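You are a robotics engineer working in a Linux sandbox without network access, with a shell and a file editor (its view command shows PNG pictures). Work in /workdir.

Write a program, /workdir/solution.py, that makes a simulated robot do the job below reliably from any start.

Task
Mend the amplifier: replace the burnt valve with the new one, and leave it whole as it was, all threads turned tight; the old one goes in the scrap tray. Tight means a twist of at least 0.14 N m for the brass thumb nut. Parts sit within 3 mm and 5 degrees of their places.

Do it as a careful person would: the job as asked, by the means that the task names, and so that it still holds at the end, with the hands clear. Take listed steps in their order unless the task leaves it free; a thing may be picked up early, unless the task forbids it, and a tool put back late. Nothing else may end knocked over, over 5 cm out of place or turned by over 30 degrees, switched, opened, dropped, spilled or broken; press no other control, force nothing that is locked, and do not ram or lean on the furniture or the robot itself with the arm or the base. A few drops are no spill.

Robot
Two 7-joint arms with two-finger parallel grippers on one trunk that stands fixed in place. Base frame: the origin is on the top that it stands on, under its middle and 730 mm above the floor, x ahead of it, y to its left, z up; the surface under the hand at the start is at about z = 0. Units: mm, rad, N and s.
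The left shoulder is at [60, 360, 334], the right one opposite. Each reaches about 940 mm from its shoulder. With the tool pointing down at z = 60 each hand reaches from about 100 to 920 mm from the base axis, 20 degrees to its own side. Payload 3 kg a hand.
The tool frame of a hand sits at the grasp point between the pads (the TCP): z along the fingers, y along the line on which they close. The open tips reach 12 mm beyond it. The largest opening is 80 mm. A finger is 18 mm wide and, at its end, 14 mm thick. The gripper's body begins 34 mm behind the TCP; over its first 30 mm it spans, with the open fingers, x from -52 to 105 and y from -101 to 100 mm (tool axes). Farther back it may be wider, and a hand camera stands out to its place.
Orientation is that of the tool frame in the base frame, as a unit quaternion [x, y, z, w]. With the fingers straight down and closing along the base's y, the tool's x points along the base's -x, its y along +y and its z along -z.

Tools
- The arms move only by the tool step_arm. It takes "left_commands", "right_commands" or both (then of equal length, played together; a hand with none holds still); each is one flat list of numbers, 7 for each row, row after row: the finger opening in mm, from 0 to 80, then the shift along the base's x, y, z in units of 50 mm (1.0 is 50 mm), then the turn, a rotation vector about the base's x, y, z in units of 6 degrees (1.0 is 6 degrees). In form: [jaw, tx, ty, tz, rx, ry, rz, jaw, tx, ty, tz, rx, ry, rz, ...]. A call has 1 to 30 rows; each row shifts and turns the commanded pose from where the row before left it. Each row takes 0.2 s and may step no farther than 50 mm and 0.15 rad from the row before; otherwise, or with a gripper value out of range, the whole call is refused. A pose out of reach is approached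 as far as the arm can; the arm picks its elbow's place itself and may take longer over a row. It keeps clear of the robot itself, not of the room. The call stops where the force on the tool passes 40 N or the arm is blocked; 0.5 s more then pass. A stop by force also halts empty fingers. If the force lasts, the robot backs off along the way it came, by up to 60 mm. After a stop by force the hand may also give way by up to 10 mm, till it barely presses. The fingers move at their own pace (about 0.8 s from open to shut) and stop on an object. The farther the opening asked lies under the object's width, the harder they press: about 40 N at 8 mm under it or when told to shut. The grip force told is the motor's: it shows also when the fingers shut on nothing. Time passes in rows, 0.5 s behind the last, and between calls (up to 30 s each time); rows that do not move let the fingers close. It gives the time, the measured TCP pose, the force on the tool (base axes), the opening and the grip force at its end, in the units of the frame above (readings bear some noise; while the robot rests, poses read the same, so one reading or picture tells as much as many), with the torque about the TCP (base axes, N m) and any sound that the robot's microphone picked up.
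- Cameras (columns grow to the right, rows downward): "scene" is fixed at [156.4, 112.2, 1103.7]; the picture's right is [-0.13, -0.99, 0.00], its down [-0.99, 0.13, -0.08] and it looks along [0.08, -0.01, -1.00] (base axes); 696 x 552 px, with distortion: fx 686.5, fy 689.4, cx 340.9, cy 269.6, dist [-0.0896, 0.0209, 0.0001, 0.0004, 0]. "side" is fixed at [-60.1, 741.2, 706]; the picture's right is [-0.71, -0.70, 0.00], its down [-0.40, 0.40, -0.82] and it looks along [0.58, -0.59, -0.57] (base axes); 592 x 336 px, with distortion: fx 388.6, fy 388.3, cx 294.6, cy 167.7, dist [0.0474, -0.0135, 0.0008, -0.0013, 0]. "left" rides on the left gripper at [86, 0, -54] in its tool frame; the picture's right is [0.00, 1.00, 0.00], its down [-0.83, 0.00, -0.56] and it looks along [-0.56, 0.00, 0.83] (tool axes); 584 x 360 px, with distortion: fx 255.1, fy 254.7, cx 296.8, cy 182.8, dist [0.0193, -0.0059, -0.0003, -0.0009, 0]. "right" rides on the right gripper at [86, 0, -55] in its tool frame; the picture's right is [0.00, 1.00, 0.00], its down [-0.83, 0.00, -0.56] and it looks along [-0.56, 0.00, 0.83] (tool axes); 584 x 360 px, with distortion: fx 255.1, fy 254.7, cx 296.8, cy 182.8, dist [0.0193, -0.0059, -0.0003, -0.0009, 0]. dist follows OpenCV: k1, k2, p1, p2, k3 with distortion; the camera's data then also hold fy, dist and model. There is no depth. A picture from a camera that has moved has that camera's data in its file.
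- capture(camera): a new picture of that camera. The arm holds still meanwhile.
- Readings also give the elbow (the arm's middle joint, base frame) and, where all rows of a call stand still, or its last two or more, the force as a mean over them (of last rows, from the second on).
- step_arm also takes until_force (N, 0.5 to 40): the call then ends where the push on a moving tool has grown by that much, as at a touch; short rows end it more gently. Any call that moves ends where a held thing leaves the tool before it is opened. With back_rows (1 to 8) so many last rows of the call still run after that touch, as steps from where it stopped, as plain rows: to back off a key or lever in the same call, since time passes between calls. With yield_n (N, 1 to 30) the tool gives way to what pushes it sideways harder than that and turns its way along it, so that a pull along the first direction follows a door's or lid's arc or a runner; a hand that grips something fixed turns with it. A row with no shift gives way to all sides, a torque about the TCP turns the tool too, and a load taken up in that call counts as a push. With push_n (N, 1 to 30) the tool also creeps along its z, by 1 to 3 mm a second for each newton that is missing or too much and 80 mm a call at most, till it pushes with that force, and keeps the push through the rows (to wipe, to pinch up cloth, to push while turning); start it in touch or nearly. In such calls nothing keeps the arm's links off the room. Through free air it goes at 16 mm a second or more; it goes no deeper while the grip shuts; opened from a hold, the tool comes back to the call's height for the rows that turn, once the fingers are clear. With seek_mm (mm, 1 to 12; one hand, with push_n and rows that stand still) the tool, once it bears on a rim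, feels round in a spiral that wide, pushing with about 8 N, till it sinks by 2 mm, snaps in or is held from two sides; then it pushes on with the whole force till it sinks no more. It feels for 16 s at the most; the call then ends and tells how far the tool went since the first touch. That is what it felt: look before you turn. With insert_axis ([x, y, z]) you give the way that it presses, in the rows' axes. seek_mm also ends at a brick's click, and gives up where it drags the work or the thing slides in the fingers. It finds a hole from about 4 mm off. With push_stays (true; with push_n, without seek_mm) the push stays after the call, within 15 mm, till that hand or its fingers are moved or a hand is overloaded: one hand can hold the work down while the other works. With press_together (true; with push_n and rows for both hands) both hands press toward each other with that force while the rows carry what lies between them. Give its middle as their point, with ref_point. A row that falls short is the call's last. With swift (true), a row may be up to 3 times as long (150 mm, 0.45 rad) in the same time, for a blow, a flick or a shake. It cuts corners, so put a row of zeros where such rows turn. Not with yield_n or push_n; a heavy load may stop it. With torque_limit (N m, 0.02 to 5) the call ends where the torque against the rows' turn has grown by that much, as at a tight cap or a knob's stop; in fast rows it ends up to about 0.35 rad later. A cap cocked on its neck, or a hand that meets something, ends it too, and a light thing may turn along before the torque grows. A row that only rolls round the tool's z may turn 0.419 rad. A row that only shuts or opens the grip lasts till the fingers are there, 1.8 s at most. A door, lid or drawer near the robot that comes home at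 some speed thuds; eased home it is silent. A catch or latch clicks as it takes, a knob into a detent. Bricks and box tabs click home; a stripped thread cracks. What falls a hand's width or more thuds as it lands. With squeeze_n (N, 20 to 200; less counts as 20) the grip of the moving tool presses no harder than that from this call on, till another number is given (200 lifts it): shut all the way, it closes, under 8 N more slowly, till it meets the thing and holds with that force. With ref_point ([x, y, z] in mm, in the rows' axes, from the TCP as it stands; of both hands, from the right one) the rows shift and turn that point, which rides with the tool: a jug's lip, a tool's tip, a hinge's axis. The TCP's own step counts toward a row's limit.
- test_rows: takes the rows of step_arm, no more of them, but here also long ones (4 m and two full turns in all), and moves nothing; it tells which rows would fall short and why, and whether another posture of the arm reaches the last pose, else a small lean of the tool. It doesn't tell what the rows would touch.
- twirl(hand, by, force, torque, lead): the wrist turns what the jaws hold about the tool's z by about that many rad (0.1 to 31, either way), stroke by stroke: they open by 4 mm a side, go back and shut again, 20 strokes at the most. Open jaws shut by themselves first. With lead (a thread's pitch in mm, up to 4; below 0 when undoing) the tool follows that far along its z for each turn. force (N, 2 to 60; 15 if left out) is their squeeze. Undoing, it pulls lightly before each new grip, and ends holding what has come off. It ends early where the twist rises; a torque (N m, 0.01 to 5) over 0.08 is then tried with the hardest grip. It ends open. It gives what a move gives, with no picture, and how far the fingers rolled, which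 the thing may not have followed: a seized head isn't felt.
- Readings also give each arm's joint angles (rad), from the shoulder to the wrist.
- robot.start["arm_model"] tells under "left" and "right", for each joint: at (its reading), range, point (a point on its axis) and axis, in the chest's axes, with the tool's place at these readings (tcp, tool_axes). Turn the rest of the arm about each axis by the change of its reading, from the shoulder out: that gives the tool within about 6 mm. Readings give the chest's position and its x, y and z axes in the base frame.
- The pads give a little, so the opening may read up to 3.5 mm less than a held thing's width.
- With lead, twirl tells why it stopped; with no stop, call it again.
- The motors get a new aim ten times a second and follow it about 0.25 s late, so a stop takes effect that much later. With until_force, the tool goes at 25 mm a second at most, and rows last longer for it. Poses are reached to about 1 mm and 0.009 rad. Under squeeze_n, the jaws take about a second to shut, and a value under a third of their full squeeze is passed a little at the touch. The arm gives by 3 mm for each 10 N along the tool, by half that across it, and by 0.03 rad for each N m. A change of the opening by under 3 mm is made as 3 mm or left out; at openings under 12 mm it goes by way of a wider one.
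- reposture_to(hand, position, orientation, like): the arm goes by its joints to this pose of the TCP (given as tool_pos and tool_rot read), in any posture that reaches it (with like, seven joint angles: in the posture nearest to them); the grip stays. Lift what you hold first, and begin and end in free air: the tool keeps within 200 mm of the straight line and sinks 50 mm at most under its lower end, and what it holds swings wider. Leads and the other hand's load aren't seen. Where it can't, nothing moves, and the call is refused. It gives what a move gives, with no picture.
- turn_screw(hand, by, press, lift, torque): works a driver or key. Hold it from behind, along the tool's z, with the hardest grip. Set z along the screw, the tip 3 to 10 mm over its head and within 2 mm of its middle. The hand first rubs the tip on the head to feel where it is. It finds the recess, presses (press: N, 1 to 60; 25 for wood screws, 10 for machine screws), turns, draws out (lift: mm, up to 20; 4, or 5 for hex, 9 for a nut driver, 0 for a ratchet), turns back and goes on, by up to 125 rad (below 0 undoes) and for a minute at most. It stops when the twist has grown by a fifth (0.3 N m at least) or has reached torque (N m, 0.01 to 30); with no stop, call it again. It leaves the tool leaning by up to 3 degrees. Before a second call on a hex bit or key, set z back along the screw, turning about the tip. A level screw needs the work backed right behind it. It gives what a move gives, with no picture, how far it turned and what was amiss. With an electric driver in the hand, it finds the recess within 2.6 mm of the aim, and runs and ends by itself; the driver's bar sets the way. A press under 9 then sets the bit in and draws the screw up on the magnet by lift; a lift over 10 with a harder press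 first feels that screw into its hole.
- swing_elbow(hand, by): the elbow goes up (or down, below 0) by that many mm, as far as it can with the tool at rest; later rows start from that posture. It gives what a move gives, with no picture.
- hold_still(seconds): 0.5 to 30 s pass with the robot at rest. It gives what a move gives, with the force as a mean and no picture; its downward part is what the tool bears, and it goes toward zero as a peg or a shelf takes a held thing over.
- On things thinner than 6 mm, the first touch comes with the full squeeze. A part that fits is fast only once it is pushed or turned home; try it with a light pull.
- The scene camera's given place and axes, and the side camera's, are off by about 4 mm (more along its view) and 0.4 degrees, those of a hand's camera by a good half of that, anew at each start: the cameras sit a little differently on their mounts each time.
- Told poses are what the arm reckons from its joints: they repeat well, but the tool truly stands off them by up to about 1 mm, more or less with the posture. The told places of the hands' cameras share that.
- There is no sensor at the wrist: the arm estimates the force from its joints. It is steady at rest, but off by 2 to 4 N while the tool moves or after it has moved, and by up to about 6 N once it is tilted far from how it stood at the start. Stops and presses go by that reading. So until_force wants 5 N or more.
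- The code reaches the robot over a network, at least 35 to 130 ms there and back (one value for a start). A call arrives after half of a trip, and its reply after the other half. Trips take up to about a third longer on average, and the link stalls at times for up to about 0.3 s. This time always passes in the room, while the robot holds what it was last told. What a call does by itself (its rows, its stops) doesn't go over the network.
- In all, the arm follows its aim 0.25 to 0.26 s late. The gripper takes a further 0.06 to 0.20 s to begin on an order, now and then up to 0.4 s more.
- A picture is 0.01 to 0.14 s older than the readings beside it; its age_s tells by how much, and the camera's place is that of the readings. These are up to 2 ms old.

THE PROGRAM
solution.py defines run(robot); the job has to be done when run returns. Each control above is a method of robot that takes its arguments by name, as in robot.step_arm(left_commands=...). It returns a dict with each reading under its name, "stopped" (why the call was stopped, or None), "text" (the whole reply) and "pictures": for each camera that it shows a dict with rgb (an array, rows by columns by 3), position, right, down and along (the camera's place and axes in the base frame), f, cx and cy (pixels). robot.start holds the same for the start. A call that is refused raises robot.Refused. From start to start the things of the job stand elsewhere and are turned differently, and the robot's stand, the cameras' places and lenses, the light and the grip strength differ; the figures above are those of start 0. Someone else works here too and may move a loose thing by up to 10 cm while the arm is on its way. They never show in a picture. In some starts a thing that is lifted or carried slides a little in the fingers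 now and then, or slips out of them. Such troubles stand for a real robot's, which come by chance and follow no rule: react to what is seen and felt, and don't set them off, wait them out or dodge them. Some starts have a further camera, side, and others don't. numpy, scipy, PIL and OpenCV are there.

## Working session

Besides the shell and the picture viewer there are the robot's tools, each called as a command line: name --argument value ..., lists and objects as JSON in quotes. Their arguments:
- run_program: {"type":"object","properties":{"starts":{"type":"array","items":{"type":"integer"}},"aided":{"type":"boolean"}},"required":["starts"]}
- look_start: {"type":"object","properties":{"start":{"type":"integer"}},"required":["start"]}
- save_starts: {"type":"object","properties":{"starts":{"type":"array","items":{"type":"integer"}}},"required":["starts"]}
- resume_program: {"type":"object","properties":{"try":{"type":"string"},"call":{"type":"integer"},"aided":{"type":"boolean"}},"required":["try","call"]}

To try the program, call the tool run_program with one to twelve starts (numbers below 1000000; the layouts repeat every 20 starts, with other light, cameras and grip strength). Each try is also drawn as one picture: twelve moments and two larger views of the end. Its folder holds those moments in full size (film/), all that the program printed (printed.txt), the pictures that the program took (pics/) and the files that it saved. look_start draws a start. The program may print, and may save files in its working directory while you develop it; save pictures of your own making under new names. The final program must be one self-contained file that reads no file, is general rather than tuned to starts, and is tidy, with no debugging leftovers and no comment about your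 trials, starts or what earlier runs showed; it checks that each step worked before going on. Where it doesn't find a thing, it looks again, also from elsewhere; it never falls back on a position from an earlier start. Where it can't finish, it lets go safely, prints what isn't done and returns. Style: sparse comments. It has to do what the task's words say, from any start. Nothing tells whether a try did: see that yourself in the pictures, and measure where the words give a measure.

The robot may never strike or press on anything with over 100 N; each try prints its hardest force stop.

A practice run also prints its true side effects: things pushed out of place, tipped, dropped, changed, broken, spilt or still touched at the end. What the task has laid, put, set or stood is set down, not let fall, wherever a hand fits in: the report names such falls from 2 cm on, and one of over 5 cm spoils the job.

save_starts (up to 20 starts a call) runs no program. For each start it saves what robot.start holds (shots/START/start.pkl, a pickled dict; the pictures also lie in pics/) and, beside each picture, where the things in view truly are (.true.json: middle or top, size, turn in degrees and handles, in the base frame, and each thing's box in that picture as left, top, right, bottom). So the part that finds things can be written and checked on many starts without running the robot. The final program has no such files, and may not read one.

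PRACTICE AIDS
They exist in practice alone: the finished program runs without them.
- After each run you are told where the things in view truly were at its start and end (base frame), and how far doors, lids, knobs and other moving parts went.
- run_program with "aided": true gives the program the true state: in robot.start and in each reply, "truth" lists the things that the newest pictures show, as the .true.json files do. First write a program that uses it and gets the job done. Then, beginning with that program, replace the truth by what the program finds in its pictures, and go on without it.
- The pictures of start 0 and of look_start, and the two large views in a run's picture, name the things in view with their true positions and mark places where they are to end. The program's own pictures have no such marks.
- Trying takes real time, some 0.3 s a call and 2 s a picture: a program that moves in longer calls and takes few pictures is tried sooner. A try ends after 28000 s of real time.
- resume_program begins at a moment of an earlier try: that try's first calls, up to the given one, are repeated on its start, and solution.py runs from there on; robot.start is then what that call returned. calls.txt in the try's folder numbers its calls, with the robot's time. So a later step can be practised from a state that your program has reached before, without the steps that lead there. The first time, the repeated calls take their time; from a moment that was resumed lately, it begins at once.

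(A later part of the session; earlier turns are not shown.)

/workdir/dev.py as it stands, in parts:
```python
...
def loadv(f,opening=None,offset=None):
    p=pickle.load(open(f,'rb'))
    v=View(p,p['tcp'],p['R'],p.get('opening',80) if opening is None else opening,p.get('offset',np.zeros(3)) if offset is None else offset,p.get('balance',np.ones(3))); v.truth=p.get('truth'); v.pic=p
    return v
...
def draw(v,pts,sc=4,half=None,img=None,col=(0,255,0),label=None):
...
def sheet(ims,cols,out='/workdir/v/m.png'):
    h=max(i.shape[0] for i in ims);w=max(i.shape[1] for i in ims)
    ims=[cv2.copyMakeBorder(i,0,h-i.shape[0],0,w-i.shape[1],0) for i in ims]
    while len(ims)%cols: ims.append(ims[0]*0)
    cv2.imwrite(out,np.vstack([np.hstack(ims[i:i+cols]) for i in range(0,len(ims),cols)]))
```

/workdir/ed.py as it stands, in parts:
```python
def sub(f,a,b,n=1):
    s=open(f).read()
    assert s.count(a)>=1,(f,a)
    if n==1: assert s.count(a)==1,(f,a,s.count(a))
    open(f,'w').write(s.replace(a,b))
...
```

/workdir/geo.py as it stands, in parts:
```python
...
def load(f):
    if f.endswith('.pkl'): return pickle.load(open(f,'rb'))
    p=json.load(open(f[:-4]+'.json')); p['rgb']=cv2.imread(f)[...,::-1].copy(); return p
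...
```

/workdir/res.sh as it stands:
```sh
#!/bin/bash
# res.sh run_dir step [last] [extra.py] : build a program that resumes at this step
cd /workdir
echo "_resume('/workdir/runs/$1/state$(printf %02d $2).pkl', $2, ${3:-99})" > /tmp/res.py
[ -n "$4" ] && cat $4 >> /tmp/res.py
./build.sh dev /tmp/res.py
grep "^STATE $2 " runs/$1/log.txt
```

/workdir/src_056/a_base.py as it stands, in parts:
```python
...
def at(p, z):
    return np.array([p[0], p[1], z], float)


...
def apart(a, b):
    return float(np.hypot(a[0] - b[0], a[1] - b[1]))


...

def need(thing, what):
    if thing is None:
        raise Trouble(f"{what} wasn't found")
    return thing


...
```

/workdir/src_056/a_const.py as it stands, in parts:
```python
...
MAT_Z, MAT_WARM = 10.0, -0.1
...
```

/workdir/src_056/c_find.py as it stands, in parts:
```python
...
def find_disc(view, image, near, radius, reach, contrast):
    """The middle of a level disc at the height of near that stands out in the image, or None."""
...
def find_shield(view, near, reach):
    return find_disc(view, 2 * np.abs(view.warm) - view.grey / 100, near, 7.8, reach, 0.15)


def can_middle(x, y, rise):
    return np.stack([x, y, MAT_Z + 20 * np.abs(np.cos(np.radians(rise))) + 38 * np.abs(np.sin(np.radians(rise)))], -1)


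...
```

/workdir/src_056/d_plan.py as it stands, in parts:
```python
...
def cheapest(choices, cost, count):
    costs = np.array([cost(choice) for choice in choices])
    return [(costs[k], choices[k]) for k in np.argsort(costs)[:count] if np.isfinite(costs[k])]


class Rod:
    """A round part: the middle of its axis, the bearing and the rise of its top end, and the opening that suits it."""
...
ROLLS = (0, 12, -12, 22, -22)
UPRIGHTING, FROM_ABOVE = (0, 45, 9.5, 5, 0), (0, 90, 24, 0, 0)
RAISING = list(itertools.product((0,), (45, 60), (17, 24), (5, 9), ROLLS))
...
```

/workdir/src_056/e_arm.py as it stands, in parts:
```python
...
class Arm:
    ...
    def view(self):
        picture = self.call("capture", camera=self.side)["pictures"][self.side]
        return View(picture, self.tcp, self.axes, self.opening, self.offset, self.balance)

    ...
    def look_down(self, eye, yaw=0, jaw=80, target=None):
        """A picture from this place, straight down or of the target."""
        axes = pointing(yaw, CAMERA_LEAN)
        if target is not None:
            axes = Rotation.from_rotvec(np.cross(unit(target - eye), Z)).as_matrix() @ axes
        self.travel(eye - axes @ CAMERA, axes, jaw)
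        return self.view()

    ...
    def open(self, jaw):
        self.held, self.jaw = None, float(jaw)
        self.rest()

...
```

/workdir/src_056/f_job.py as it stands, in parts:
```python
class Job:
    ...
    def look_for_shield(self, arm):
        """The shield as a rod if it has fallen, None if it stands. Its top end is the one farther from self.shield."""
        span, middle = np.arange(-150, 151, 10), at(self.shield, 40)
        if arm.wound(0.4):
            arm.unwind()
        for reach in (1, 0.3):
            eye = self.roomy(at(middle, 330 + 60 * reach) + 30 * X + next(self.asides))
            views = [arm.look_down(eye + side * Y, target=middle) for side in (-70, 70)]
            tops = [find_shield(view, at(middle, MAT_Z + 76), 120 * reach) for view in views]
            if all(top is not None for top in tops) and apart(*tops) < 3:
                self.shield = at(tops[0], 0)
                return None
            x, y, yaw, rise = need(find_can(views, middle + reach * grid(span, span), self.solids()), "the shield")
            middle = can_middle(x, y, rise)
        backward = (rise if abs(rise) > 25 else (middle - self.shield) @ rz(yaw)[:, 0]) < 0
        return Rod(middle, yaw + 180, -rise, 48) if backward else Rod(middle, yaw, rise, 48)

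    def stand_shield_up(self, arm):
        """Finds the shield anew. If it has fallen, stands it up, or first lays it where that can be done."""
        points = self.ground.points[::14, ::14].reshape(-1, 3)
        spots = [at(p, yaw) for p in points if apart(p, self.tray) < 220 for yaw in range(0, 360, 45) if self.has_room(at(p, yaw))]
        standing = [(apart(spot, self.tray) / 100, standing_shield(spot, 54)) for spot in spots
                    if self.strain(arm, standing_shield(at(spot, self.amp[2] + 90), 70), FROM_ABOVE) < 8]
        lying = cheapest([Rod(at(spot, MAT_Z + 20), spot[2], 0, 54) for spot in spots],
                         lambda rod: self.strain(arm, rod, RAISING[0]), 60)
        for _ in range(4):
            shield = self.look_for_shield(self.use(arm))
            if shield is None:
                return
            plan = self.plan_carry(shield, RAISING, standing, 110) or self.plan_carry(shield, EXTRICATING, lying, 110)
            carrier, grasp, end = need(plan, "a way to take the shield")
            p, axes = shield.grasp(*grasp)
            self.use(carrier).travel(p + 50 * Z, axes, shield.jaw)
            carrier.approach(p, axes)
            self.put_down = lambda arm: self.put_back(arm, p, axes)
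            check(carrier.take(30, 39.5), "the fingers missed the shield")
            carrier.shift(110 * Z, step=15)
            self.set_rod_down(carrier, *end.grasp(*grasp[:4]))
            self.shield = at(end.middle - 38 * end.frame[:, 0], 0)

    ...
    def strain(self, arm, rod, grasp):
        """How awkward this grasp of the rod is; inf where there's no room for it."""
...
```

```bash
cd /workdir; cat dev.py; cat lg.sh; ls runs/058_start172 | head -100; grep -n "STATE\|TROUBLE" runs/058_start172/log.txt
```

```text
import glob,pickle,sys,os
import numpy as np
np.set_printoptions(precision=2,suppress=True,linewidth=200)
for f in sorted(glob.glob('/workdir/src/[a-z]_*.py')): exec(compile(open(f).read(),f,'exec'))
def loadv(f,opening=None,offset=None):
    p=pickle.load(open(f,'rb'))
    v=View(p,p['tcp'],p['R'],p.get('opening',80) if opening is None else opening,p.get('offset',np.zeros(3)) if offset is None else offset,p.get('balance',np.ones(3))); v.truth=p.get('truth'); v.pic=p
    return v
def tr(v,name): return [t for t in v.truth if t['name']==name and 'centre' in t]
def draw(v,pts,sc=4,half=None,img=None,col=(0,255,0),label=None):
    uv=v.project(np.asarray(pts,float).reshape(-1,3)); c=(uv.min(0)+uv.max(0))/2
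    half=half or int((uv.max(0)-uv.min(0)).max()/2+10)
    hx,hy=(half,half) if np.isscalar(half) else half
    M=np.array([[sc,0,sc*(hx-c[0])],[0,sc,sc*(hy-c[1])]],float)
    src=v.rgb[...,::-1] if img is None else img
    im=cv2.warpAffine(np.clip(src,0,255).astype(np.uint8),M,(int(2*hx*sc),int(2*hy*sc)),flags=cv2.INTER_CUBIC)
    if im.ndim==2: im=cv2.cvtColor(im,cv2.COLOR_GRAY2BGR)
    for u in uv@M[:,:2].T+M[:,2]: cv2.circle(im,(int(round(u[0])),int(round(u[1]))),1,col,-1)
    if label: cv2.putText(im,label,(3,12),0,.42,(0,255,255),1)
    return im
def sheet(ims,cols,out='/workdir/v/m.png'):
    h=max(i.shape[0] for i in ims);w=max(i.shape[1] for i in ims)
    ims=[cv2.copyMakeBorder(i,0,h-i.shape[0],0,w-i.shape[1],0) for i in ims]
    while len(ims)%cols: ims.append(ims[0]*0)
    cv2.imwrite(out,np.vstack([np.hstack(ims[i:i+cols]) for i in range(0,len(ims),cols)]))
#!/bin/bash
# lg.sh dir [from] [to] : short log
awk -v a=${2:-0} -v b=${3:-99999} '/^[0-9]+ /{n=$1} n>=a&&n<=b' runs/$1/log.txt | grep -v " PIC " | sed -E "s/\"(left|right) joints allow[^\"]*\",? ?//" | sed -E 's/ T \[[^]]*\]//; s/ j \[[^]]*\]//; s/ +/ /g; s/\[ /[/g; s/ \]/]/g; s/stopped in row/stop/; s/\(left hand\)|\(right hand\)//' | cut -c1-${W:-190}
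calls.txt
film
film.png
log.txt
p0002_l_look_down.pkl
p0003_l_survey.pkl
p0005_l_look_down.pkl
p0007_r_look_down.pkl
p0008_r_survey.pkl
p0010_r_look_down.pkl
p0016_r_look_at_end.pkl
p0018_r_close_in_on_nut.pkl
p0020_r_close_in_on_nut.pkl
p0078_l_look_at_end.pkl
p0080_l_close_in_on_nut.pkl
p0082_l_close_in_on_nut.pkl
p0129_l_look_down.pkl
p0148_r_look_down.pkl
p0163_r_look_down.pkl
p0173_r_lay_in_tray.pkl
p0176_r_lay_in_tray.pkl
p0184_r_look_down.pkl
p0190_l_look_down.pkl
p0193_l_look_down.pkl
p0196_l_look_down.pkl
p0203_r_grasp_valve.pkl
p0205_r_grasp_valve.pkl
p0221_l_look_down.pkl
p0224_l_look_down.pkl
p0228_l_grasp_valve.pkl
p0230_l_grasp_valve.pkl
p0236_l_check_upright.pkl
p0239_l_check_upright.pkl
p0245_l_look_down.pkl
p0248_l_look_at_block.pkl
p0250_l_look_at_block.pkl
p0252_l_look_at_block.pkl
p0261_l_plug_valve_in.pkl
p0277_r_look_down.pkl
p0280_r_take_shield.pkl
p0282_r_take_shield.pkl
p0289_r_look_down.pkl
p0291_r_look_down.pkl
p0294_r_look_down.pkl
p0298_r_look_down.pkl
p0319_r_look_down.pkl
p0321_r_look_down.pkl
p0323_r_look_down.pkl
p0325_r_look_down.pkl
p0344_r_look_down.pkl
p0346_r_look_down.pkl
p0350_r_look_down.pkl
p0352_r_look_down.pkl
p0356_r_look_down.pkl
p0358_r_look_down.pkl
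p0362_r_look_down.pkl
p0364_r_look_down.pkl
p0368_r_look_down.pkl
p0370_r_look_down.pkl
p0374_r_look_down.pkl
p0376_r_look_down.pkl
p0380_r_look_down.pkl
p0382_r_look_down.pkl
pics
printed.txt
solution.py
state00.pkl
state01.pkl
state02.pkl
state03.pkl
state04.pkl
state05.pkl
state06.pkl
state07.pkl
1:STATE 0 call 0
21:STATE 1 call 10
94:STATE 2 call 70
161:STATE 3 call 125
185:STATE 4 call 143
207:STATE 5 call 160
242:STATE 6 call 184
361:STATE 7 call 271
378:!!! TROUBLE ("the shield wasn't found",) ['attempt', 'put_on_shield', 'take_shield', 'need']
466:!!! TROUBLE ("the shield wasn't found",) ['attempt', 'put_on_shield', 'stand_shield_up', 'look_for_shield', 'need']
476:!!! TROUBLE ("the shield wasn't found",) ['attempt', 'put_on_shield', 'stand_shield_up', 'look_for_shield', 'need']
486:!!! TROUBLE ("the shield wasn't found",) ['attempt', 'put_on_shield', 'stand_shield_up', 'look_for_shield', 'need']
496:!!! TROUBLE ("the shield wasn't found",) ['attempt', 'put_on_shield', 'stand_shield_up', 'look_for_shield', 'need']
506:!!! TROUBLE ("the shield wasn't found",) ['attempt', 'put_on_shield', 'stand_shield_up', 'look_for_shield', 'need']
516:!!! TROUBLE ("the shield wasn't found",) ['attempt', 'put_on_shield', 'stand_shield_up', 'look_for_shield', 'need']
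526:!!! TROUBLE ("the shield wasn't found",) ['attempt', 'put_on_shield', 'stand_shield_up', 'look_for_shield', 'need']
```

```bash
cd /workdir; W=220 ./lg.sh 058_start172 275 350; cat > t.py <<'E'
from dev import *
ims=[]
for n in ('0289','0291','0294','0298','0319','0321','0323','0325','0344','0346','0350','0352'):
    v=loadv(glob.glob(f'runs/058_start172/p{n}*')[0])
    t=[t for t in v.truth if 'shield' in t['name'] and 'centre' in t]
    if not t: print(n,'none'); continue
    t=t[0]; print(n,t['centre'],t['yaw'],t['tilt'],v.eye)
    c=np.array(t['centre'])
    ims.append(draw(v,[c],sc=3,half=50,label=n))
sheet(ims,4)
E
python t.py
```

```text
275 430.4 l use/park/fly at [351.9 614.2 439.6] F [0.2 1.4 0.8] op 79.6 0.1 
276 434.5 r look_down/travel/fly at [431.8 74.4 337.5] F [-0.7 -0.3 0.8] op 80.0 0.1 
 TRUTH [('new valve', [353.0, 130.0, 87.0], -88.0, 1)]
 = fit_chassis [351.69 76.39 -0.01] <- ['[350.15 74.75 0.17]']
278 438.1 r take_shield/travel/fly at [400.2 -110.1 265.6] F [1.4 0.1 -0.4] op 56.2 0.1 
279 439.2 r take_shield/travel/fly at [400.9 -109.9 196.3] F [-0.3 -1.3 -0.2] op 56.2 0.0 
 = find_shield [398.18 -112.35 86.] <- ['[400. -110. 86.]']
281 440.3 r take_shield/travel/fly at [399.3 -110. 125.4] F [2.6 -0.9 1.5] op 56.2 0.1 
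 TRUTH [('valve shield', [357.0, -112.0, 48.0], -90.0, 0)]
 = find_shield None <- ['[400. -110. 86.]']
!!! TROUBLE ("the shield wasn't found",) ['attempt', 'put_on_shield', 'take_shield', 'need']
283 442.3 r attempt/recover/open at [400. -109.3 125.2] F [2.5 -1.2 1.4] op 64.4 0.0 
284 443.4 r attempt/recover at [400.1 -109.6 185.4] F [0.6 -0.8 -0.8] op 64.4 0.1 
285 445.9 r unwind/travel/fly at [399.9 -109.6 264.9] F [1.3 -0.3 -0.3] op 64.4 0.1 
286 448.9 r unwind/travel/fly at [480.9 -359.7 400.3] F [-0.1 -1.3 0.1] op 80.0 0.0 
287 450.2 r stand_shield_up/look_for_shield/unwind reposture_to at [480.8 -360.4 399.9] F [1. -1.4 0.] op 80.0 0.1 
288 452.2 r look_down/travel/fly at [462.2 -130.4 293.9] F [-0.5 -2.1 -0.7] op 80.0 0.1 
 TRUTH [('valve cage', [244.0, -166.0, 67.0], -90.0, 0), ('valve shield', [397.0, -113.0, 30.0], -92.0, 90)]
290 453.6 r look_down/travel/fly at [463.2 -27.8 297.4] F [0.4 -1.1 -0.3] op 80.0 0.0 
 = find_shield None <- ['[400. -110. 86.]']
 = find_shield [467.34 -229.5 86.] <- ['[400. -110. 86.]']
 = find_can [394. -112. -1.5 0.] <- []
292 457.4 r look_down/travel/fly at [427.3 -162.2 266.1] F [0.2 -1.1 -0.3] op 80.0 0.1 
293 458.3 r look_down/travel/fly at [427.6 -162.1 258.4] F [-0.3 -2.3 1.1] op 80.0 0.2 
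295 459.3 r look_down/travel/fly at [427.8 -162.5 266.] F [1. -2.3 0.6] op 80.0 0.1 
296 460.7 r look_down/travel/fly at [428. -61.6 266.2] F [0.5 -1.2 -0.3] op 80.0 0.0 
297 461.5 r look_down/travel/fly at [427.3 -62.3 258.2] F [-0.3 -2.1 0.4] op 80.0 0.0 
 = find_shield None <- ['[394. -112. 86.]']
 = find_shield [417.76 -149.5 86.] <- ['[394. -112. 86.]']
 = find_can [392.75 -111.5 -1.88 0.] <- []
299 464.5 r unwind/travel/fly at [427.7 -61.8 266.1] F [0.5 -0.6 0.1] op 80.0 0.0 
300 466.8 r unwind/travel/fly at [480.2 -360.5 399.9] F [0.3 -1.3 -0.2] op 80.0 0.0 
301 468.5 r plan_carry/park/fly at [379.8 -520.9 439.5] F [0.8 -2. 0.3] op 80.0 0.0 
 = plan_carry None <- []
 = reaches True <- []
 = plan_carry (<<run_path>.Arm object at 0x7fb1e41a7b10>, (0, 0, 18, 5, -12), <<run_path>.Rod object at 0x7fb1e3498c50>) <- []
303 476.0 r stand_shield_up/travel/fly at [378.5 -316.2 353.3] F [0.5 -1.3 0.9] op 48.4 0.2 
304 479.0 r stand_shield_up/travel/fly at [374.3 -112.3 265.3] F [-1.3 -1.4 0.4] op 48.4 0.1 
305 481.0 r stand_shield_up/travel/fly at [374.2 -112.8 85.4] F [-0.4 -1.1 -1.2] op 48.4 0.1 
306 483.6 r put_on_shield/stand_shield_up/approach {'until_force': 9} at [374.3 -112.6 34.8] F [0.2 -1.9 0.7] op 48.4 0.0 
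307 485.1 r stand_shield_up/take/grip {'squeeze_n': 30} at [374.3 -112.1 34.8] F [0.4 -1.9 0.6] op 39.4 27.7 
308 487.3 r attempt/put_on_shield/stand_shield_up at [374.4 -112.9 144.8] F [-0.2 -2.2 0.5] op 39.4 27.4 
309 491.7 r stand_shield_up/set_rod_down/fly at [475.3 -197.6 118.2] F [1.6 -0.8 -1.6] op 39.4 27.7 
310 495.9 r stand_shield_up/set_rod_down/fly at [576.8 -281.6 91.] F [-0.2 -0.5 0.] op 39.4 28.1 
311 496.9 r stand_shield_up/set_rod_down/fly at [575.5 -282. 58.8] F [0.7 -2.7 1.8] op 39.4 27.4 
312 498.9 r set_rod_down/g/touch {'until_force': 5.5} at [576.2 -281.8 35.3] F [-0.3 -0.4 2.4] op 39.4 27.4 ['stop 6 : the force on the tool changed by as much as was asked; the commanded pose now l']
 = touch 35.3 <- []
313 500.1 r stand_shield_up/set_rod_down/open at [576.2 -281.8 35.2] F [-0.3 -0.9 1.3] op 56.2 0.0 
314 501.2 r put_on_shield/stand_shield_up/set_rod_down at [575.7 -282. 94.4] F [1.5 -1.7 -0.4] op 56.2 0.1 
315 502.7 r unwind/travel/fly at [576.2 -281.9 265.2] F [0.3 -1.3 -1.] op 56.2 0.0 
316 505.9 r unwind/travel/fly at [479.6 -360.1 399.7] F [0.4 -1.8 -1.9] op 80.0 0.1 
317 511.1 r stand_shield_up/look_for_shield/unwind reposture_to at [480.6 -360.2 399.7] F [0.8 -1.3 0.4] op 80.0 0.1 
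318 512.4 r look_down/travel/fly at [528.1 -279. 314.9] F [0.6 0.4 -0.8] op 80.0 0.0 
 TRUTH [('valve shield', [575.0, -259.0, 30.0], 0.0, 90)]
320 513.8 r look_down/travel/fly at [527.3 -172.2 314.6] F [1. 0. -1.5] op 80.0 0.0 
 = find_shield None <- ['[576. -226. 86.]']
 = find_shield [525.53 -116.65 86.] <- ['[576. -226. 86.]']
 = find_can [574.5 -259.25 90.12 0.] <- []
322 517.4 r look_down/travel/fly at [529.6 -312.4 274.7] F [0.6 0. -0.3] op 80.0 0.0 
324 519.1 r look_down/travel/fly at [529.2 -206. 275.2] F [1.2 -1.3 -0.3] op 80.0 0.2 
 = find_shield None <- ['[574.5 -259.25 86.]']
 = find_shield None <- ['[574.5 -259.25 86.]']
 = find_can [575.25 -258.75 90.25 0.] <- []
326 522.2 r unwind/travel/fly at [479.7 -360.4 400.1] F [0.8 -1.4 -0.1] op 80.0 0.0 
327 523.9 r plan_carry/park/fly at [379.4 -520.4 440.] F [1.6 -1. -2.4] op 80.0 0.0 
 = reaches True <- []
 = plan_carry (<<run_path>.Arm object at 0x7fb1e41a7b10>, (0, 45, 17, 5, 0), <<run_path>.Rod object at 0x7fb1e3451370>) <- []
329 528.6 r stand_shield_up/travel/fly at [576.2 -279.5 266.5] F [-0.7 -0.7 0.8] op 48.0 0.1 
330 530.3 r stand_shield_up/travel/fly at [575.7 -279.2 83.7] F [-0.8 -0.6 2.3] op 48.0 0.0 
331 532.9 r put_on_shield/stand_shield_up/approach {'until_force': 9} at [576.2 -279.7 33.4] F [-1. -0.8 0.4] op 48.0 0.0 
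332 534.2 r stand_shield_up/take/grip {'squeeze_n': 30} at [576.2 -279.7 33.2] F [-1.4 -1.1 1.1] op 39.8 27.7 
333 536.4 r attempt/put_on_shield/stand_shield_up at [575.1 -279.7 143.6] F [-0.6 -0.7 -0.1] op 39.8 27.5 
334 537.7 r stand_shield_up/set_rod_down/fly at [575.1 -279.3 210.3] F [-1. 0.1 -0.7] op 39.8 27.5 
335 540.5 r stand_shield_up/set_rod_down/fly at [561.4 -258.3 210.4] F [1.6 -2.6 -0.8] op 39.8 27.4 
336 543.4 r stand_shield_up/set_rod_down/fly at [546. -239.4 210.7] F [0.8 -2.3 1.8] op 39.8 27.1 
337 545.0 r stand_shield_up/set_rod_down/fly at [546.5 -238.8 92.9] F [0.1 -0.1 1.6] op 39.8 27.3 
338 545.9 r set_rod_down/g/touch at [546.2 -238.8 93.] F [0. 0.1 1.8] op 39.8 27.8 
339 547.8 r set_rod_down/g/touch {'until_force': 5.5} at [546. -238.5 69.5] F [-0.8 -1.1 3.] op 39.8 28.1 ['stop 6 : the force on the tool changed by as much as was asked; the commanded pose now l']
 = touch 69.5 <- []
340 548.9 r stand_shield_up/set_rod_down/open at [545.9 -238.6 69.4] F [-0.3 -0.9 1.8] op 56.6 0.0 
341 549.9 r put_on_shield/stand_shield_up/set_rod_down at [545.8 -238.2 129.8] F [0.2 -0.3 0.3] op 56.6 0.0 
342 551.3 r look_down/travel/fly at [545.4 -238.8 266.1] F [-0.9 -1.5 -0.1] op 56.6 0.0 
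343 554.1 r look_down/travel/fly at [523. -289.9 309.5] F [0.2 -2.3 0.2] op 79.6 0.1 
 TRUTH [('valve shield', [547.0, -237.0, 48.0], 153.0, 180)]
345 555.5 r look_down/travel/fly at [522.7 -182. 309.6] F [1.6 -1.3 -0.8] op 79.6 0.0 
 = find_shield None <- ['[548. -236. 86.]']
 = find_shield [525.61 -117.57 86.] <- ['[548. -236. 86.]']
 = find_can None <- []
!!! TROUBLE ("the shield wasn't found",) ['attempt', 'put_on_shield', 'stand_shield_up', 'look_for_shield', 'need']
347 558.2 r attempt/recover/open at [522.7 -182.1 309.6] F [1.6 -1.4 0.] op 79.6 0.1 
348 559.3 r attempt/recover at [522.6 -182.4 370.8] F [1.3 -2.1 -0.3] op 79.6 0.0 
349 562.8 r look_down/travel/fly at [522.8 -258.9 308.3] F [0.8 -0.2 -0.2] op 79.6 0.1 
0289 [397.0, -113.0, 30.0] -92.0 90 [ 428.71 -139.51  388.96]
0291 [397.0, -113.0, 30.0] -92.0 90 [428.51  -0.77 388.47]
0294 [397.0, -113.0, 30.0] -92.0 90 [ 383.76 -182.21  347.49]
0298 [397.0, -113.0, 30.0] -92.0 90 [383.37 -43.56 347.33]
0319 [575.0, -259.0, 30.0] 0.0 90 [ 460.42 -294.83  388.69]
0321 [575.0, -259.0, 30.0] 0.0 90 [ 459.65 -157.35  388.25]
0323 [575.0, -259.0, 30.0] 0.0 90 [ 461.06 -330.19  346.99]
0325 [575.0, -259.0, 30.0] 0.0 90 [ 460.69 -190.36  347.04]
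0344 [547.0, -237.0, 48.0] 153.0 180 [ 461.2  -306.53  388.15]
0346 [547.0, -237.0, 48.0] 153.0 180 [ 461.02 -166.43  387.91]
0350 [547.0, -237.0, 48.0] 153.0 180 [ 460.41 -266.99  387.79]
0352 [547.0, -237.0, 48.0] 153.0 180 [ 460.81 -126.32  388.52]
```

View /workdir/v/m.png

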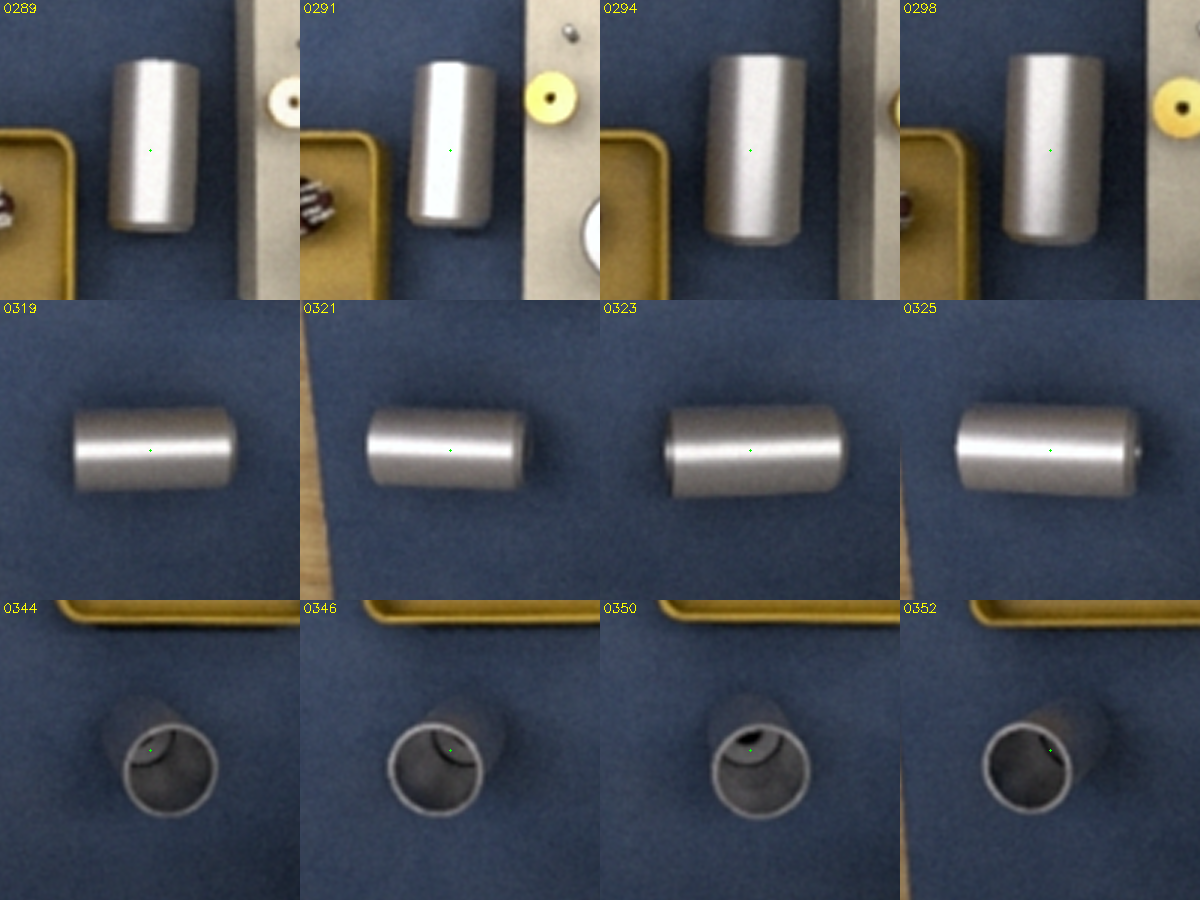

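```bash
cd /workdir; cat > t.py <<'E'
from dev import *
import re
def find_mouth(view, near): return find_disc(view, -view.light, near, 18.3, 8, 0.15)
rng=np.random.default_rng(0)
for f in sorted(glob.glob('runs/0[45]*/p*look_down.pkl')):
    p=pickle.load(open(f,'rb'))
    if 'look_for_shield' not in p.get('where',[]): continue
    v=loadv(f)
    t=[t for t in (v.truth or []) if 'shield' in t['name'] and 'centre' in t]
    if not t: continue
    t=t[0]; c=np.array(t['centre'])
    out=[]
    for k in range(6):
        near=at(c+rng.normal(0,2.5 if t['tilt']>170 or t['tilt']<10 else 20,3),86)
        m=find_mouth(v,near); out.append(None if m is None else round(apart(m,c),1))
    if t['tilt']>170 or any(o is not None for o in out): print(f[5:],t['tilt'],out)
E
python t.py
```

```text
046_start25/p0379_r_look_down.pkl 90 [None, 24.6, None, None, None, None]
058_start172/p0344_r_look_down.pkl 180 [1.3, 1.3, 1.3, 1.3, 1.3, 1.3]
058_start172/p0346_r_look_down.pkl 180 [1.3, 1.3, 1.3, 1.3, 1.3, 1.3]
058_start172/p0350_r_look_down.pkl 180 [1.3, 1.3, 1.4, 1.3, 1.3, 1.4]
058_start172/p0352_r_look_down.pkl 180 [1.4, 1.4, 1.4, 1.4, 1.4, 1.4]
058_start172/p0356_r_look_down.pkl 180 [1.1, 1.1, 1.1, 1.1, 1.1, 1.1]
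058_start172/p0358_r_look_down.pkl 180 [1.5, 1.5, 1.5, 1.5, 1.5, 1.5]
058_start172/p0362_r_look_down.pkl 180 [1.3, 1.3, 1.3, 1.3, 1.3, 1.3]
058_start172/p0364_r_look_down.pkl 180 [1.3, 1.3, 1.3, 1.3, 1.3, 1.3]
058_start172/p0368_r_look_down.pkl 180 [1.4, 1.4, 1.4, 1.4, 1.4, 1.4]
058_start172/p0370_r_look_down.pkl 180 [1.3, 1.3, 1.3, 1.3, 1.3, 1.3]
058_start172/p0374_r_look_down.pkl 180 [1.3, 1.3, 1.3, 1.3, 1.3, 1.3]
058_start172/p0376_r_look_down.pkl 180 [1.3, 1.3, 1.3, 1.3, 1.3, 1.3]
058_start172/p0380_r_look_down.pkl 180 [1.4, 1.4, 1.4, 1.4, 1.4, 1.4]
058_start172/p0382_r_look_down.pkl 180 [1.2, 1.2, 1.2, 1.2, 1.2, 1.2]
```

```bash
cd /workdir; cat ed.py; cat > t.py <<'E'
from ed import *
sub(C,'''def can_middle(''','''def find_mouth(view, near):
    return find_disc(view, -view.light, near, 18.3, 8, 0.15)


def can_middle(''')
sub(F,'''        """The shield as a rod if it has fallen, None if it stands. Its top end is the one farther from self.shield."""
''','''        """None if the shield stands upright, else the shield as a rod. Lying, its foot is taken to point to self.shield."""
''')
sub(F,'''            tops = [find_shield(view, at(middle, MAT_Z + 76), 120 * reach) for view in views]
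            if all(top is not None for top in tops) and apart(*tops) < 3:
                self.shield = at(tops[0], 0)
                return None
''','''            top = agreed([find_shield(view, at(middle, MAT_Z + 76), 120 * reach) for view in views])
            if top is not None:
                self.shield = at(top, 0)
                return None
            mouth = agreed([find_mouth(view, at(middle, MAT_Z + 76)) for view in views])
            if mouth is not None:
                rods = [Rod(at(mouth, MAT_Z + 38), yaw, -90, 48) for yaw in range(0, 360, 15)]
                return min(rods, key=lambda rod: self.strain(arm, rod, LOWERING))
''')
sub(F,'''        lying = cheapest([Rod(at(spot, MAT_Z + 20), spot[2], 0, 54) for spot in spots],
                         lambda rod: self.strain(arm, rod, RAISING[0]), 60)
        for _ in range(4):
''','''        lying = cheapest([Rod(at(spot, MAT_Z + 20), spot[2], 0, 54) for spot in spots],
                         lambda rod: min(self.strain(arm, rod, RAISING[0]), 20), len(spots))
        for _ in range(6):
''')
sub(D,'''UPRIGHTING, FROM_ABOVE = (0, 45, 9.5, 5, 0), (0, 90, 24, 0, 0)''','''UPRIGHTING, FROM_ABOVE, LOWERING = (0, 45, 9.5, 5, 0), (0, 90, 24, 0, 0), (180, 38, -18, 5, 0)''')
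sub(A,'''def need(''','''def agreed(sightings):
    """The place that both views show, or None."""
    return sightings[0] if all(p is not None for p in sightings) and apart(*sightings) < 3 else None


def need(''')
E
python t.py; ./res.sh 058_start172 7 8
```

```text
def sub(f,a,b,n=1):
    s=open(f).read()
    assert s.count(a)>=1,(f,a)
    if n==1: assert s.count(a)==1,(f,a,s.count(a))
    open(f,'w').write(s.replace(a,b))
def cut(f,a,z,b):
    s=open(f).read(); assert s.count(a)==1,(a,s.count(a)); i=s.index(a); j=s.index(z,i)
    open(f,'w').write(s[:i]+b+s[j:])
A,B,C,D,E,F,K='src/a_base.py','src/b_view.py','src/c_find.py','src/d_plan.py','src/e_arm.py','src/f_job.py','src/a_const.py'
1598 solution.py
STATE 7 call 271
```

resume_program --try "058_start172" --call 271 --aided true

```text
start 172: the program ran to its end; ended at 748 s after 172 calls; force stops 0; side effects: none; picture: runs/059_start172/film.png
truly, at the start (base frame, mm): valve cage middle [352.0, 75.0, 117.0], turned -90.0 degrees; new valve middle [253.0, 147.0, 25.0], turned -111.0 degrees; output valve middle [352.0, 75.0, 93.0], turned -90.0 degrees; rectifier valve middle [352.0, 19.0, 90.0], turned -90.0 degrees; valve shield middle [352.0, 131.0, 98.0], turned -90.0 degrees; brass thumb nut middle [352.0, 199.0, 70.0], turned -90.0 degrees; brass thumb nut middle [352.0, -49.0, 70.0], turned -90.0 degrees; scrap tray top [439.0, -215.0, 14.0], turned -90.0 degrees; leaflet middle [604.0, 75.0, 143.0], turned -90.0 degrees; amplifier chassis middle [385.0, 75.0, 66.0], turned -90.0 degrees; blue job board middle [440.0, 75.0, 13.0], turned -90.0 degrees; scrap tray middle [439.0, -215.0, 24.0], turned -90.0 degrees
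truly, at the end (base frame, mm): valve cage middle [244.0, -166.0, 67.0], turned -90.0 degrees; new valve middle [353.0, 130.0, 87.0], turned -88.0 degrees; output valve middle [353.0, 75.0, 93.0], turned -90.0 degrees; rectifier valve middle [353.0, 19.0, 90.0], turned -90.0 degrees; valve shield middle [353.0, 131.0, 98.0], turned -4.0 degrees; brass thumb nut middle [380.0, 210.0, 67.0], turned 66.0 degrees; brass thumb nut middle [381.0, -57.0, 67.0], turned 6.0 degrees; burnt valve middle [434.0, -217.0, 28.0], turned -157.0 degrees; scrap tray top [439.0, -215.0, 14.0], turned -90.0 degrees
! 282 ['put_on_shield', 'take_shield'] the shield wasn't found
```

```bash
cd /workdir; grep -E "TRUTH|plan_carry |TROUBLE|heard|= touch" runs/059_start172/log.txt | cut -c1-200 | sed -E 's/<<run_path>[^>]*>//g'
```

```text
   TRUTH [('valve cage', [245.0, -166.0, 67.0], -90.0, 0), ('new valve', [353.0, 130.0, 87.0], -88.0, 1), ('output valve', [353.0, 75.0, 93.0], -90.0, 0), ('rectifier valve', [353.0, 19.0, 90.0], -90.
   TRUTH [('valve shield', [356.0, -112.0, 48.0], -90.0, 0)]
!!! TROUBLE ("the shield wasn't found",) ['attempt', 'put_on_shield', 'take_shield', 'need']
   TRUTH [('valve cage', [244.0, -166.0, 67.0], -90.0, 0), ('valve shield', [397.0, -113.0, 30.0], -92.0, 90)]
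   = plan_carry None <- []
   = plan_carry (, (0, 0, 18, 5, -12), ) <- []
   = touch 35.5 <- []
   TRUTH [('valve shield', [575.0, -260.0, 30.0], -1.0, 90)]
   = plan_carry (, (0, 45, 17, 5, 0), ) <- []
   = touch 70.7 <- []
   TRUTH [('valve shield', [547.0, -235.0, 48.0], 150.0, 180)]
   = plan_carry None <- []
   = plan_carry (, (180, 38, -18, 5, 12), ) <- []
   = touch 34.2 <- []
   TRUTH [('valve shield', [574.0, -265.0, 30.0], 0.0, 90)]
   = plan_carry None <- []
   = plan_carry (, (180, 0, -8, 5, 0), ) <- []
   = touch 35.3 <- []
   TRUTH [('valve shield', [581.0, -265.0, 30.0], -180.0, 90)]
   = plan_carry (, (0, 45, 17, 5, 0), ) <- []
   = touch 69.3 <- []
   TRUTH [('valve shield', [547.0, -208.0, 48.0], -5.0, 0)]
   = touch 123.2 <- []
438 738.7 r attempt/put_on_shield/press_home  {'push_n': 10.799999999999999} at [352.7 132.7 121.9] F [-0.1 -5.  10.5] T [ 0.17  0.27 -0.17] op 39.8 27.6 j [ 0.55  0.44  0.49  2.13 -0.33  0.65 -0.31] 
```

```bash
cd /workdir; for d in runs/04[4-9]_* runs/05[0-8]_*; do [ -f $d/log.txt ] || continue; n=$(grep -c "put_on_cage/g/seek" $d/log.txt); [ $n -gt 0 ] && echo -n "${d#runs/}:$n "; done; echo; ls -d runs/04[4-9]_* runs/05[0-8]_* | wc -l; grep -n "STATE [89]" runs/058_start176/log.txt; awk '/STATE 8/,/STATE 9/' runs/058_start176/log.txt | grep -v PIC | sed -E 's/ j \[[^]]*\]//; s/ +/ /g' | cut -c1-230 | head -70
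```

```text
044_start109:1 048_start132:1 048_start133:1 053_start2:4 054_start144:1 055_start141:1 057_start169:1 057_start170:1 057_start171:1 058_start176:7 058_start177:1 058_start178:1 058_start179:1 058_start192:1 
80
395:STATE 8 call 296
508:STATE 9 call 379
STATE 8 call 296
297 436.3 r unwind/travel/fly at [353.3 130.5 261.9] F [-0.7 0.9 -1.9] T [ 0. -0.08 0.02] op 56.2 0.0 
298 439.6 r unwind/travel/fly at [ 479.9 -361.2 396.8] F [-4.5 -0.4 -1.5] T [ 0.17 -0.5 0.03] op 79.9 0.1 
299 440.9 r use/park/unwind reposture_to at [ 479.6 -360.2 398.6] F [-4.6 -0.3 -1.9] T [ 0.02 -0.61 0.1 ] op 79.9 0.0 
300 442.5 r use/park/fly at [ 380.2 -520.8 440.2] F [-0.7 1.5 -2.1] T [ 0.07 -0.06 0.15] op 79.9 0.1 
301 445.8 l look_down/travel/fly at [433.4 73.5 336.8] F [-1.2 0.2 -0.2] T [-0.03 0.08 0.03] op 79.5 0.0 
 TRUTH [('valve shield', [353.0, 131.0, 98.0], -90.0, 0)]
 = fit_chassis [349.46 74.72 0.12] <- ['[352.45 74.47 -0.05]']
303 449.1 l close_in_on_cage/travel/fly at [ 243.8 -129.7 270.8] F [ 0.3 -1.8 2.8] T [0.2 0.04 0.06] op 59.6 0.2 
 = find_cage [ 242. -160. -0.] <- ['[ 244. -166. -0.05]']
 = fit_cage [ 242.28 -167.07 -0.1 ] <- ['[ 244. -166. -0.05]']
305 451.6 l close_in_on_cage/travel/fly at [ 243.2 -154.2 169.9] F [0.7 0.5 1. ] T [-0.12 0.13 0.21] op 59.6 0.0 
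 = find_cage [ 242. -164. -0.] <- ['[ 244. -166. -0.05]']
 = fit_cage [ 242.72 -167.06 -0.04] <- ['[ 244. -166. -0.05]']
307 454.2 l attempt/put_on_cage/fly at [ 244.6 -166.1 145.8] F [ 0.4 -0.9 2.4] T [ 0.07 -0.03 0.17] op 39.6 0.1 
308 455.7 l attempt/put_on_cage/approach {'until_force': 9} at [ 244.2 -166.4 121.2] F [-1.5 -1.3 1.2] T [ 0.18 -0.19 0.21] op 39.6 0.1 
309 456.9 l put_on_cage/take/grip {'squeeze_n': 60} at [ 244. -166.4 121.2] F [-2.4 -1.2 1.1] T [ 0.15 -0.26 0.21] op 11.8 34.6 
310 458.8 l attempt/put_on_cage at [ 244. -166.1 160.8] F [ 0.5 0. -3.5] T [-0.03 -0.03 -0.04] op 11.8 34.7 
311 461.4 l attempt/put_on_cage/fly at [243.6 35.4 265.7] F [ 0.8 -0.8 -1.5] T [ 0.16 -0.06 0.03] op 11.8 33.9 
312 463.7 l attempt/put_on_cage/fly at [348.9 75.4 265.6] F [-0.8 -0.1 -3.2] T [-0.16 -0.24 0.07] op 11.8 34.4 
313 466.9 l attempt/put_on_cage {'until_force': 10} at [348.1 74.4 199. ] F [-0.1 -1. -1.5] T [ 0.09 -0.03 0.36] op 11.8 34.0 
314 467.7 l attempt/put_on_cage at [348.1 74.4 199.3] F [-0.1 -1.3 -1.5] T [ 0.12 -0.04 0.36] op 11.8 34.4 
315 469.0 l put_on_cage/g/touch {'until_force': 5.5} at [348.2 74.6 189.8] F [-1.2 0.5 -2.5] T [-0.04 -0.18 0.17] op 11.8 33.3 ['stopped in row 4 (left hand): the force on the tool changed by as much as was asked; the commanded po
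316 469.8 l put_on_cage/g/touch at [348.3 74.4 189.8] F [-1.2 0.9 0.1] T [-0.37 -0.1 0.15] op 11.8 33.7 
317 470.6 l put_on_cage/g/touch at [348. 74.6 189.8] F [-1.7 1. -0.9] T [-0.23 -0.12 0.14] op 11.8 34.0 
 = touch 189.8 <- []
318 478.2 l put_on_cage/g/seek {'push_n': 5, 'seek_mm': 4, 'insert_axis': [0, 0, -1]} at [350.7 69.6 182.9] F [-1.7 -1. -0.6] T [-0.09 -0.22 0.04] op 11.8 33.9 ['the left tool went since the first touch: [2.4, -4.6, -7.2]', 'stopp
 = seek 182.9 <- []
319 479.6 l attempt/put_on_cage at [349.4 74.5 198.9] F [-0.5 0.5 -0.3] T [-0.06 -0.12 -0.07] op 11.8 34.0 
320 481.0 l put_on_cage/g/touch {'until_force': 5.5} at [349.5 74.2 189.2] F [ 1.3 -0.9 -2.5] T [-0.12 0.15 -0.04] op 11.8 33.7 ['stopped in row 4 (left hand): the force on the tool changed by as much as was asked; the commanded p
321 481.7 l put_on_cage/g/touch at [349.8 74.1 188.1] F [ 1. -0.4 -2.9] T [0.01 0.16 0.03] op 11.8 34.0 
322 482.8 l put_on_cage/g/touch {'until_force': 5.5} at [349.5 73.5 186.5] F [ 0.3 -0.7 -2.3] T [-0.01 -0.03 0.08] op 11.8 34.2 ['stopped in row 3 (left hand): the force on the tool changed by as much as was asked; the commanded p
323 483.6 l put_on_cage/g/touch at [349.4 73.6 186.7] F [-0.4 -2.8 2.1] T [0.03 0.05 0.1 ] op 11.8 34.3 
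324 484.3 l put_on_cage/g/touch at [349.2 73.9 186.9] F [ 0.8 -3.4 -2.3] T [-0.04 -0.02 0.06] op 11.8 33.7 
 = touch 186.9 <- []
325 490.4 l put_on_cage/g/seek {'push_n': 5, 'seek_mm': 4, 'insert_axis': [0, 0, -1]} at [349.1 70.1 182.8] F [ 0.6 0.7 -2.3] T [-0.05 0.01 0.09] op 11.8 34.2 ['the left tool went since the first touch: [-0.3, -3.8, -4.1]', 'stopp
 = seek 182.8 <- []
326 491.6 l attempt/put_on_cage at [349.6 74.3 198.8] F [-0.8 -0.2 -2. ] T [ 0.02 -0.25 -0.04] op 11.8 33.8 
327 492.8 l put_on_cage/g/touch {'until_force': 5.5} at [349.9 73.8 191.8] F [-0.6 0. -1.2] T [ 0.02 -0.12 0.11] op 11.8 34.0 ['stopped in row 3 (left hand): the force on the tool changed by as much as was asked; the commanded pos
328 493.6 l put_on_cage/g/touch at [349.9 74.3 190.9] F [-0.6 -0.6 -1.2] T [ 0.08 -0.13 0.2 ] op 11.8 34.5 
329 494.6 l put_on_cage/g/touch {'until_force': 5.5} at [350.2 74.4 189.6] F [-0.6 0.2 -1.3] T [ 0.11 -0.15 0.22] op 11.8 34.5 ['stopped in row 2 (left hand): the force on the tool changed by as much as was asked; the commanded po
330 495.4 l put_on_cage/g/touch at [349.2 74. 189.9] F [-0.3 0.2 3. ] T [ 0.43 -0.17 0.23] op 11.8 33.7 
331 496.1 l put_on_cage/g/touch at [349. 74.1 190. ] F [-0.7 0.3 -1. ] T [ 0.04 -0.18 0.22] op 11.8 34.2 
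 = touch 190.0 <- []
332 501.9 l put_on_cage/g/seek {'push_n': 5, 'seek_mm': 4, 'insert_axis': [0, 0, -1]} at [349.5 81.1 183.3] F [ 0.6 0.5 -0.6] T [-0.12 -0.09 0.02] op 11.8 34.2 ['the left tool went since the first touch: [-0.1, 7.0, -6.6]', 'stopp
 = seek 183.3 <- []
333 502.9 l attempt/put_on_cage at [349.5 80.2 198.7] F [ 0.1 -1. -2.1] T [ 0.05 -0.02 -0.01] op 11.8 33.8 
334 504.2 l put_on_cage/g/touch {'until_force': 5.5} at [349.7 79.8 189.9] F [-0.8 -0.2 -0.6] T [ 0. -0.05 0.08] op 11.8 34.2 ['stopped in row 4 (left hand): the force on the tool changed by as much as was asked; the commanded pos
335 504.9 l put_on_cage/g/touch at [349.8 79.7 189.9] F [-0.7 0.4 1.2] T [-0.34 0.07 -0.05] op 11.8 34.3 
336 505.7 l put_on_cage/g/touch at [349.7 79.8 189.9] F [-0.5 0.3 -0.2] T [-0.19 0.07 0. ] op 11.8 34.0 
 = touch 189.9 <- []
337 514.2 l put_on_cage/g/seek {'push_n': 5, 'seek_mm': 4, 'insert_axis': [0, 0, -1]} at [349.4 71.6 184.1] F [ 1.4 -3. -1.2] T [0.12 0.03 0.15] op 11.8 34.5 ['the left tool went since the first touch: [-0.4, -8.0, -5.5]', 'stoppe
 = seek 184.1 <- []
338 515.2 l attempt/put_on_cage at [349.1 69.7 199.2] F [ 1.4 -0.5 -3.6] T [0. 0.18 0. ] op 11.8 33.8 
339 516.5 l put_on_cage/g/touch {'until_force': 5.5} at [349.6 69.4 190.2] F [ 1.5 1.2 -3. ] T [-0.14 0.13 0.15] op 11.8 33.8 ['stopped in row 4 (left hand): the force on the tool changed by as much as was asked; the commanded pos
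340 517.3 l put_on_cage/g/touch at [349.7 69.9 189.7] F [ 2. 1. -1.2] T [-0.22 0.07 0.19] op 11.8 32.7 
341 518.1 l put_on_cage/g/touch at [349.8 70. 190.7] F [ 1.6 0.6 -2. ] T [-0.07 0.05 0.09] op 11.8 34.1 
 = touch 190.7 <- []
342 535.2 l put_on_cage/g/seek {'push_n': 5, 'seek_mm': 4, 'insert_axis': [0, 0, -1]} at [351. 69.4 189.3] F [ 0.2 -0.3 5. ] T [-0.12 0.05 0.02] op 11.8 34.3 ['the left tool went since the first touch: [1.1, -0.3, -0.3]']
 = seek 189.3 <- []
343 536.2 l attempt/put_on_cage at [348.8 74.3 197.3] F [ 0.1 0.2 -1.5] T [-0.03 -0.09 0.06] op 11.8 34.2 
344 537.4 l put_on_cage/g/touch {'until_force': 5.5} at [348.7 75.2 189.3] F [-1.2 -0.1 -0.6] T [-0.02 -0.25 0.2 ] op 11.8 33.6 ['stopped in row 3 (left hand): the force on the tool changed by as much as was asked; the commanded p
345 538.1 l put_on_cage/g/touch at [348.8 75.1 189.3] F [-1.7 -0.1 2. ] T [-0.08 -0.21 0.19] op 11.8 33.7 
346 538.9 l put_on_cage/g/touch at [348.7 75.3 189.3] F [-1. -0.2 0.1] T [ 0.01 -0.24 0.18] op 11.8 34.3 
 = touch 189.3 <- []
347 545.7 l put_on_cage/g/seek {'push_n': 5, 'seek_mm': 4, 'insert_axis': [0, 0, -1]} at [346.7 72.4 184.5] F [ 0. -2. -1.1] T [-0.08 0.03 0.16] op 11.8 34.0 ['the left tool went since the first touch: [-2.3, -2.7, -4.8]', 'stoppe
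 = seek 184.5 <- []
348 546.7 l attempt/put_on_cage at [349.6 74.5 198.9] F [-1. -2.1 -1.4] T [ 0.12 -0.21 -0.01] op 11.8 33.9 
349 548.0 l put_on_cage/g/touch {'until_force': 5.5} at [349.7 74.4 189.2] F [-0.8 -2.4 0. ] T [0.44 0.03 0.29] op 11.8 34.2 ['stopped in row 4 (left hand): the force on the tool changed by as much as was asked; the commanded pose
350 548.8 l put_on_cage/g/touch at [349.8 74.3 189.2] F [-0.4 -2. -0.1] T [-0.1 0.01 0.2 ] op 11.8 33.3 
```

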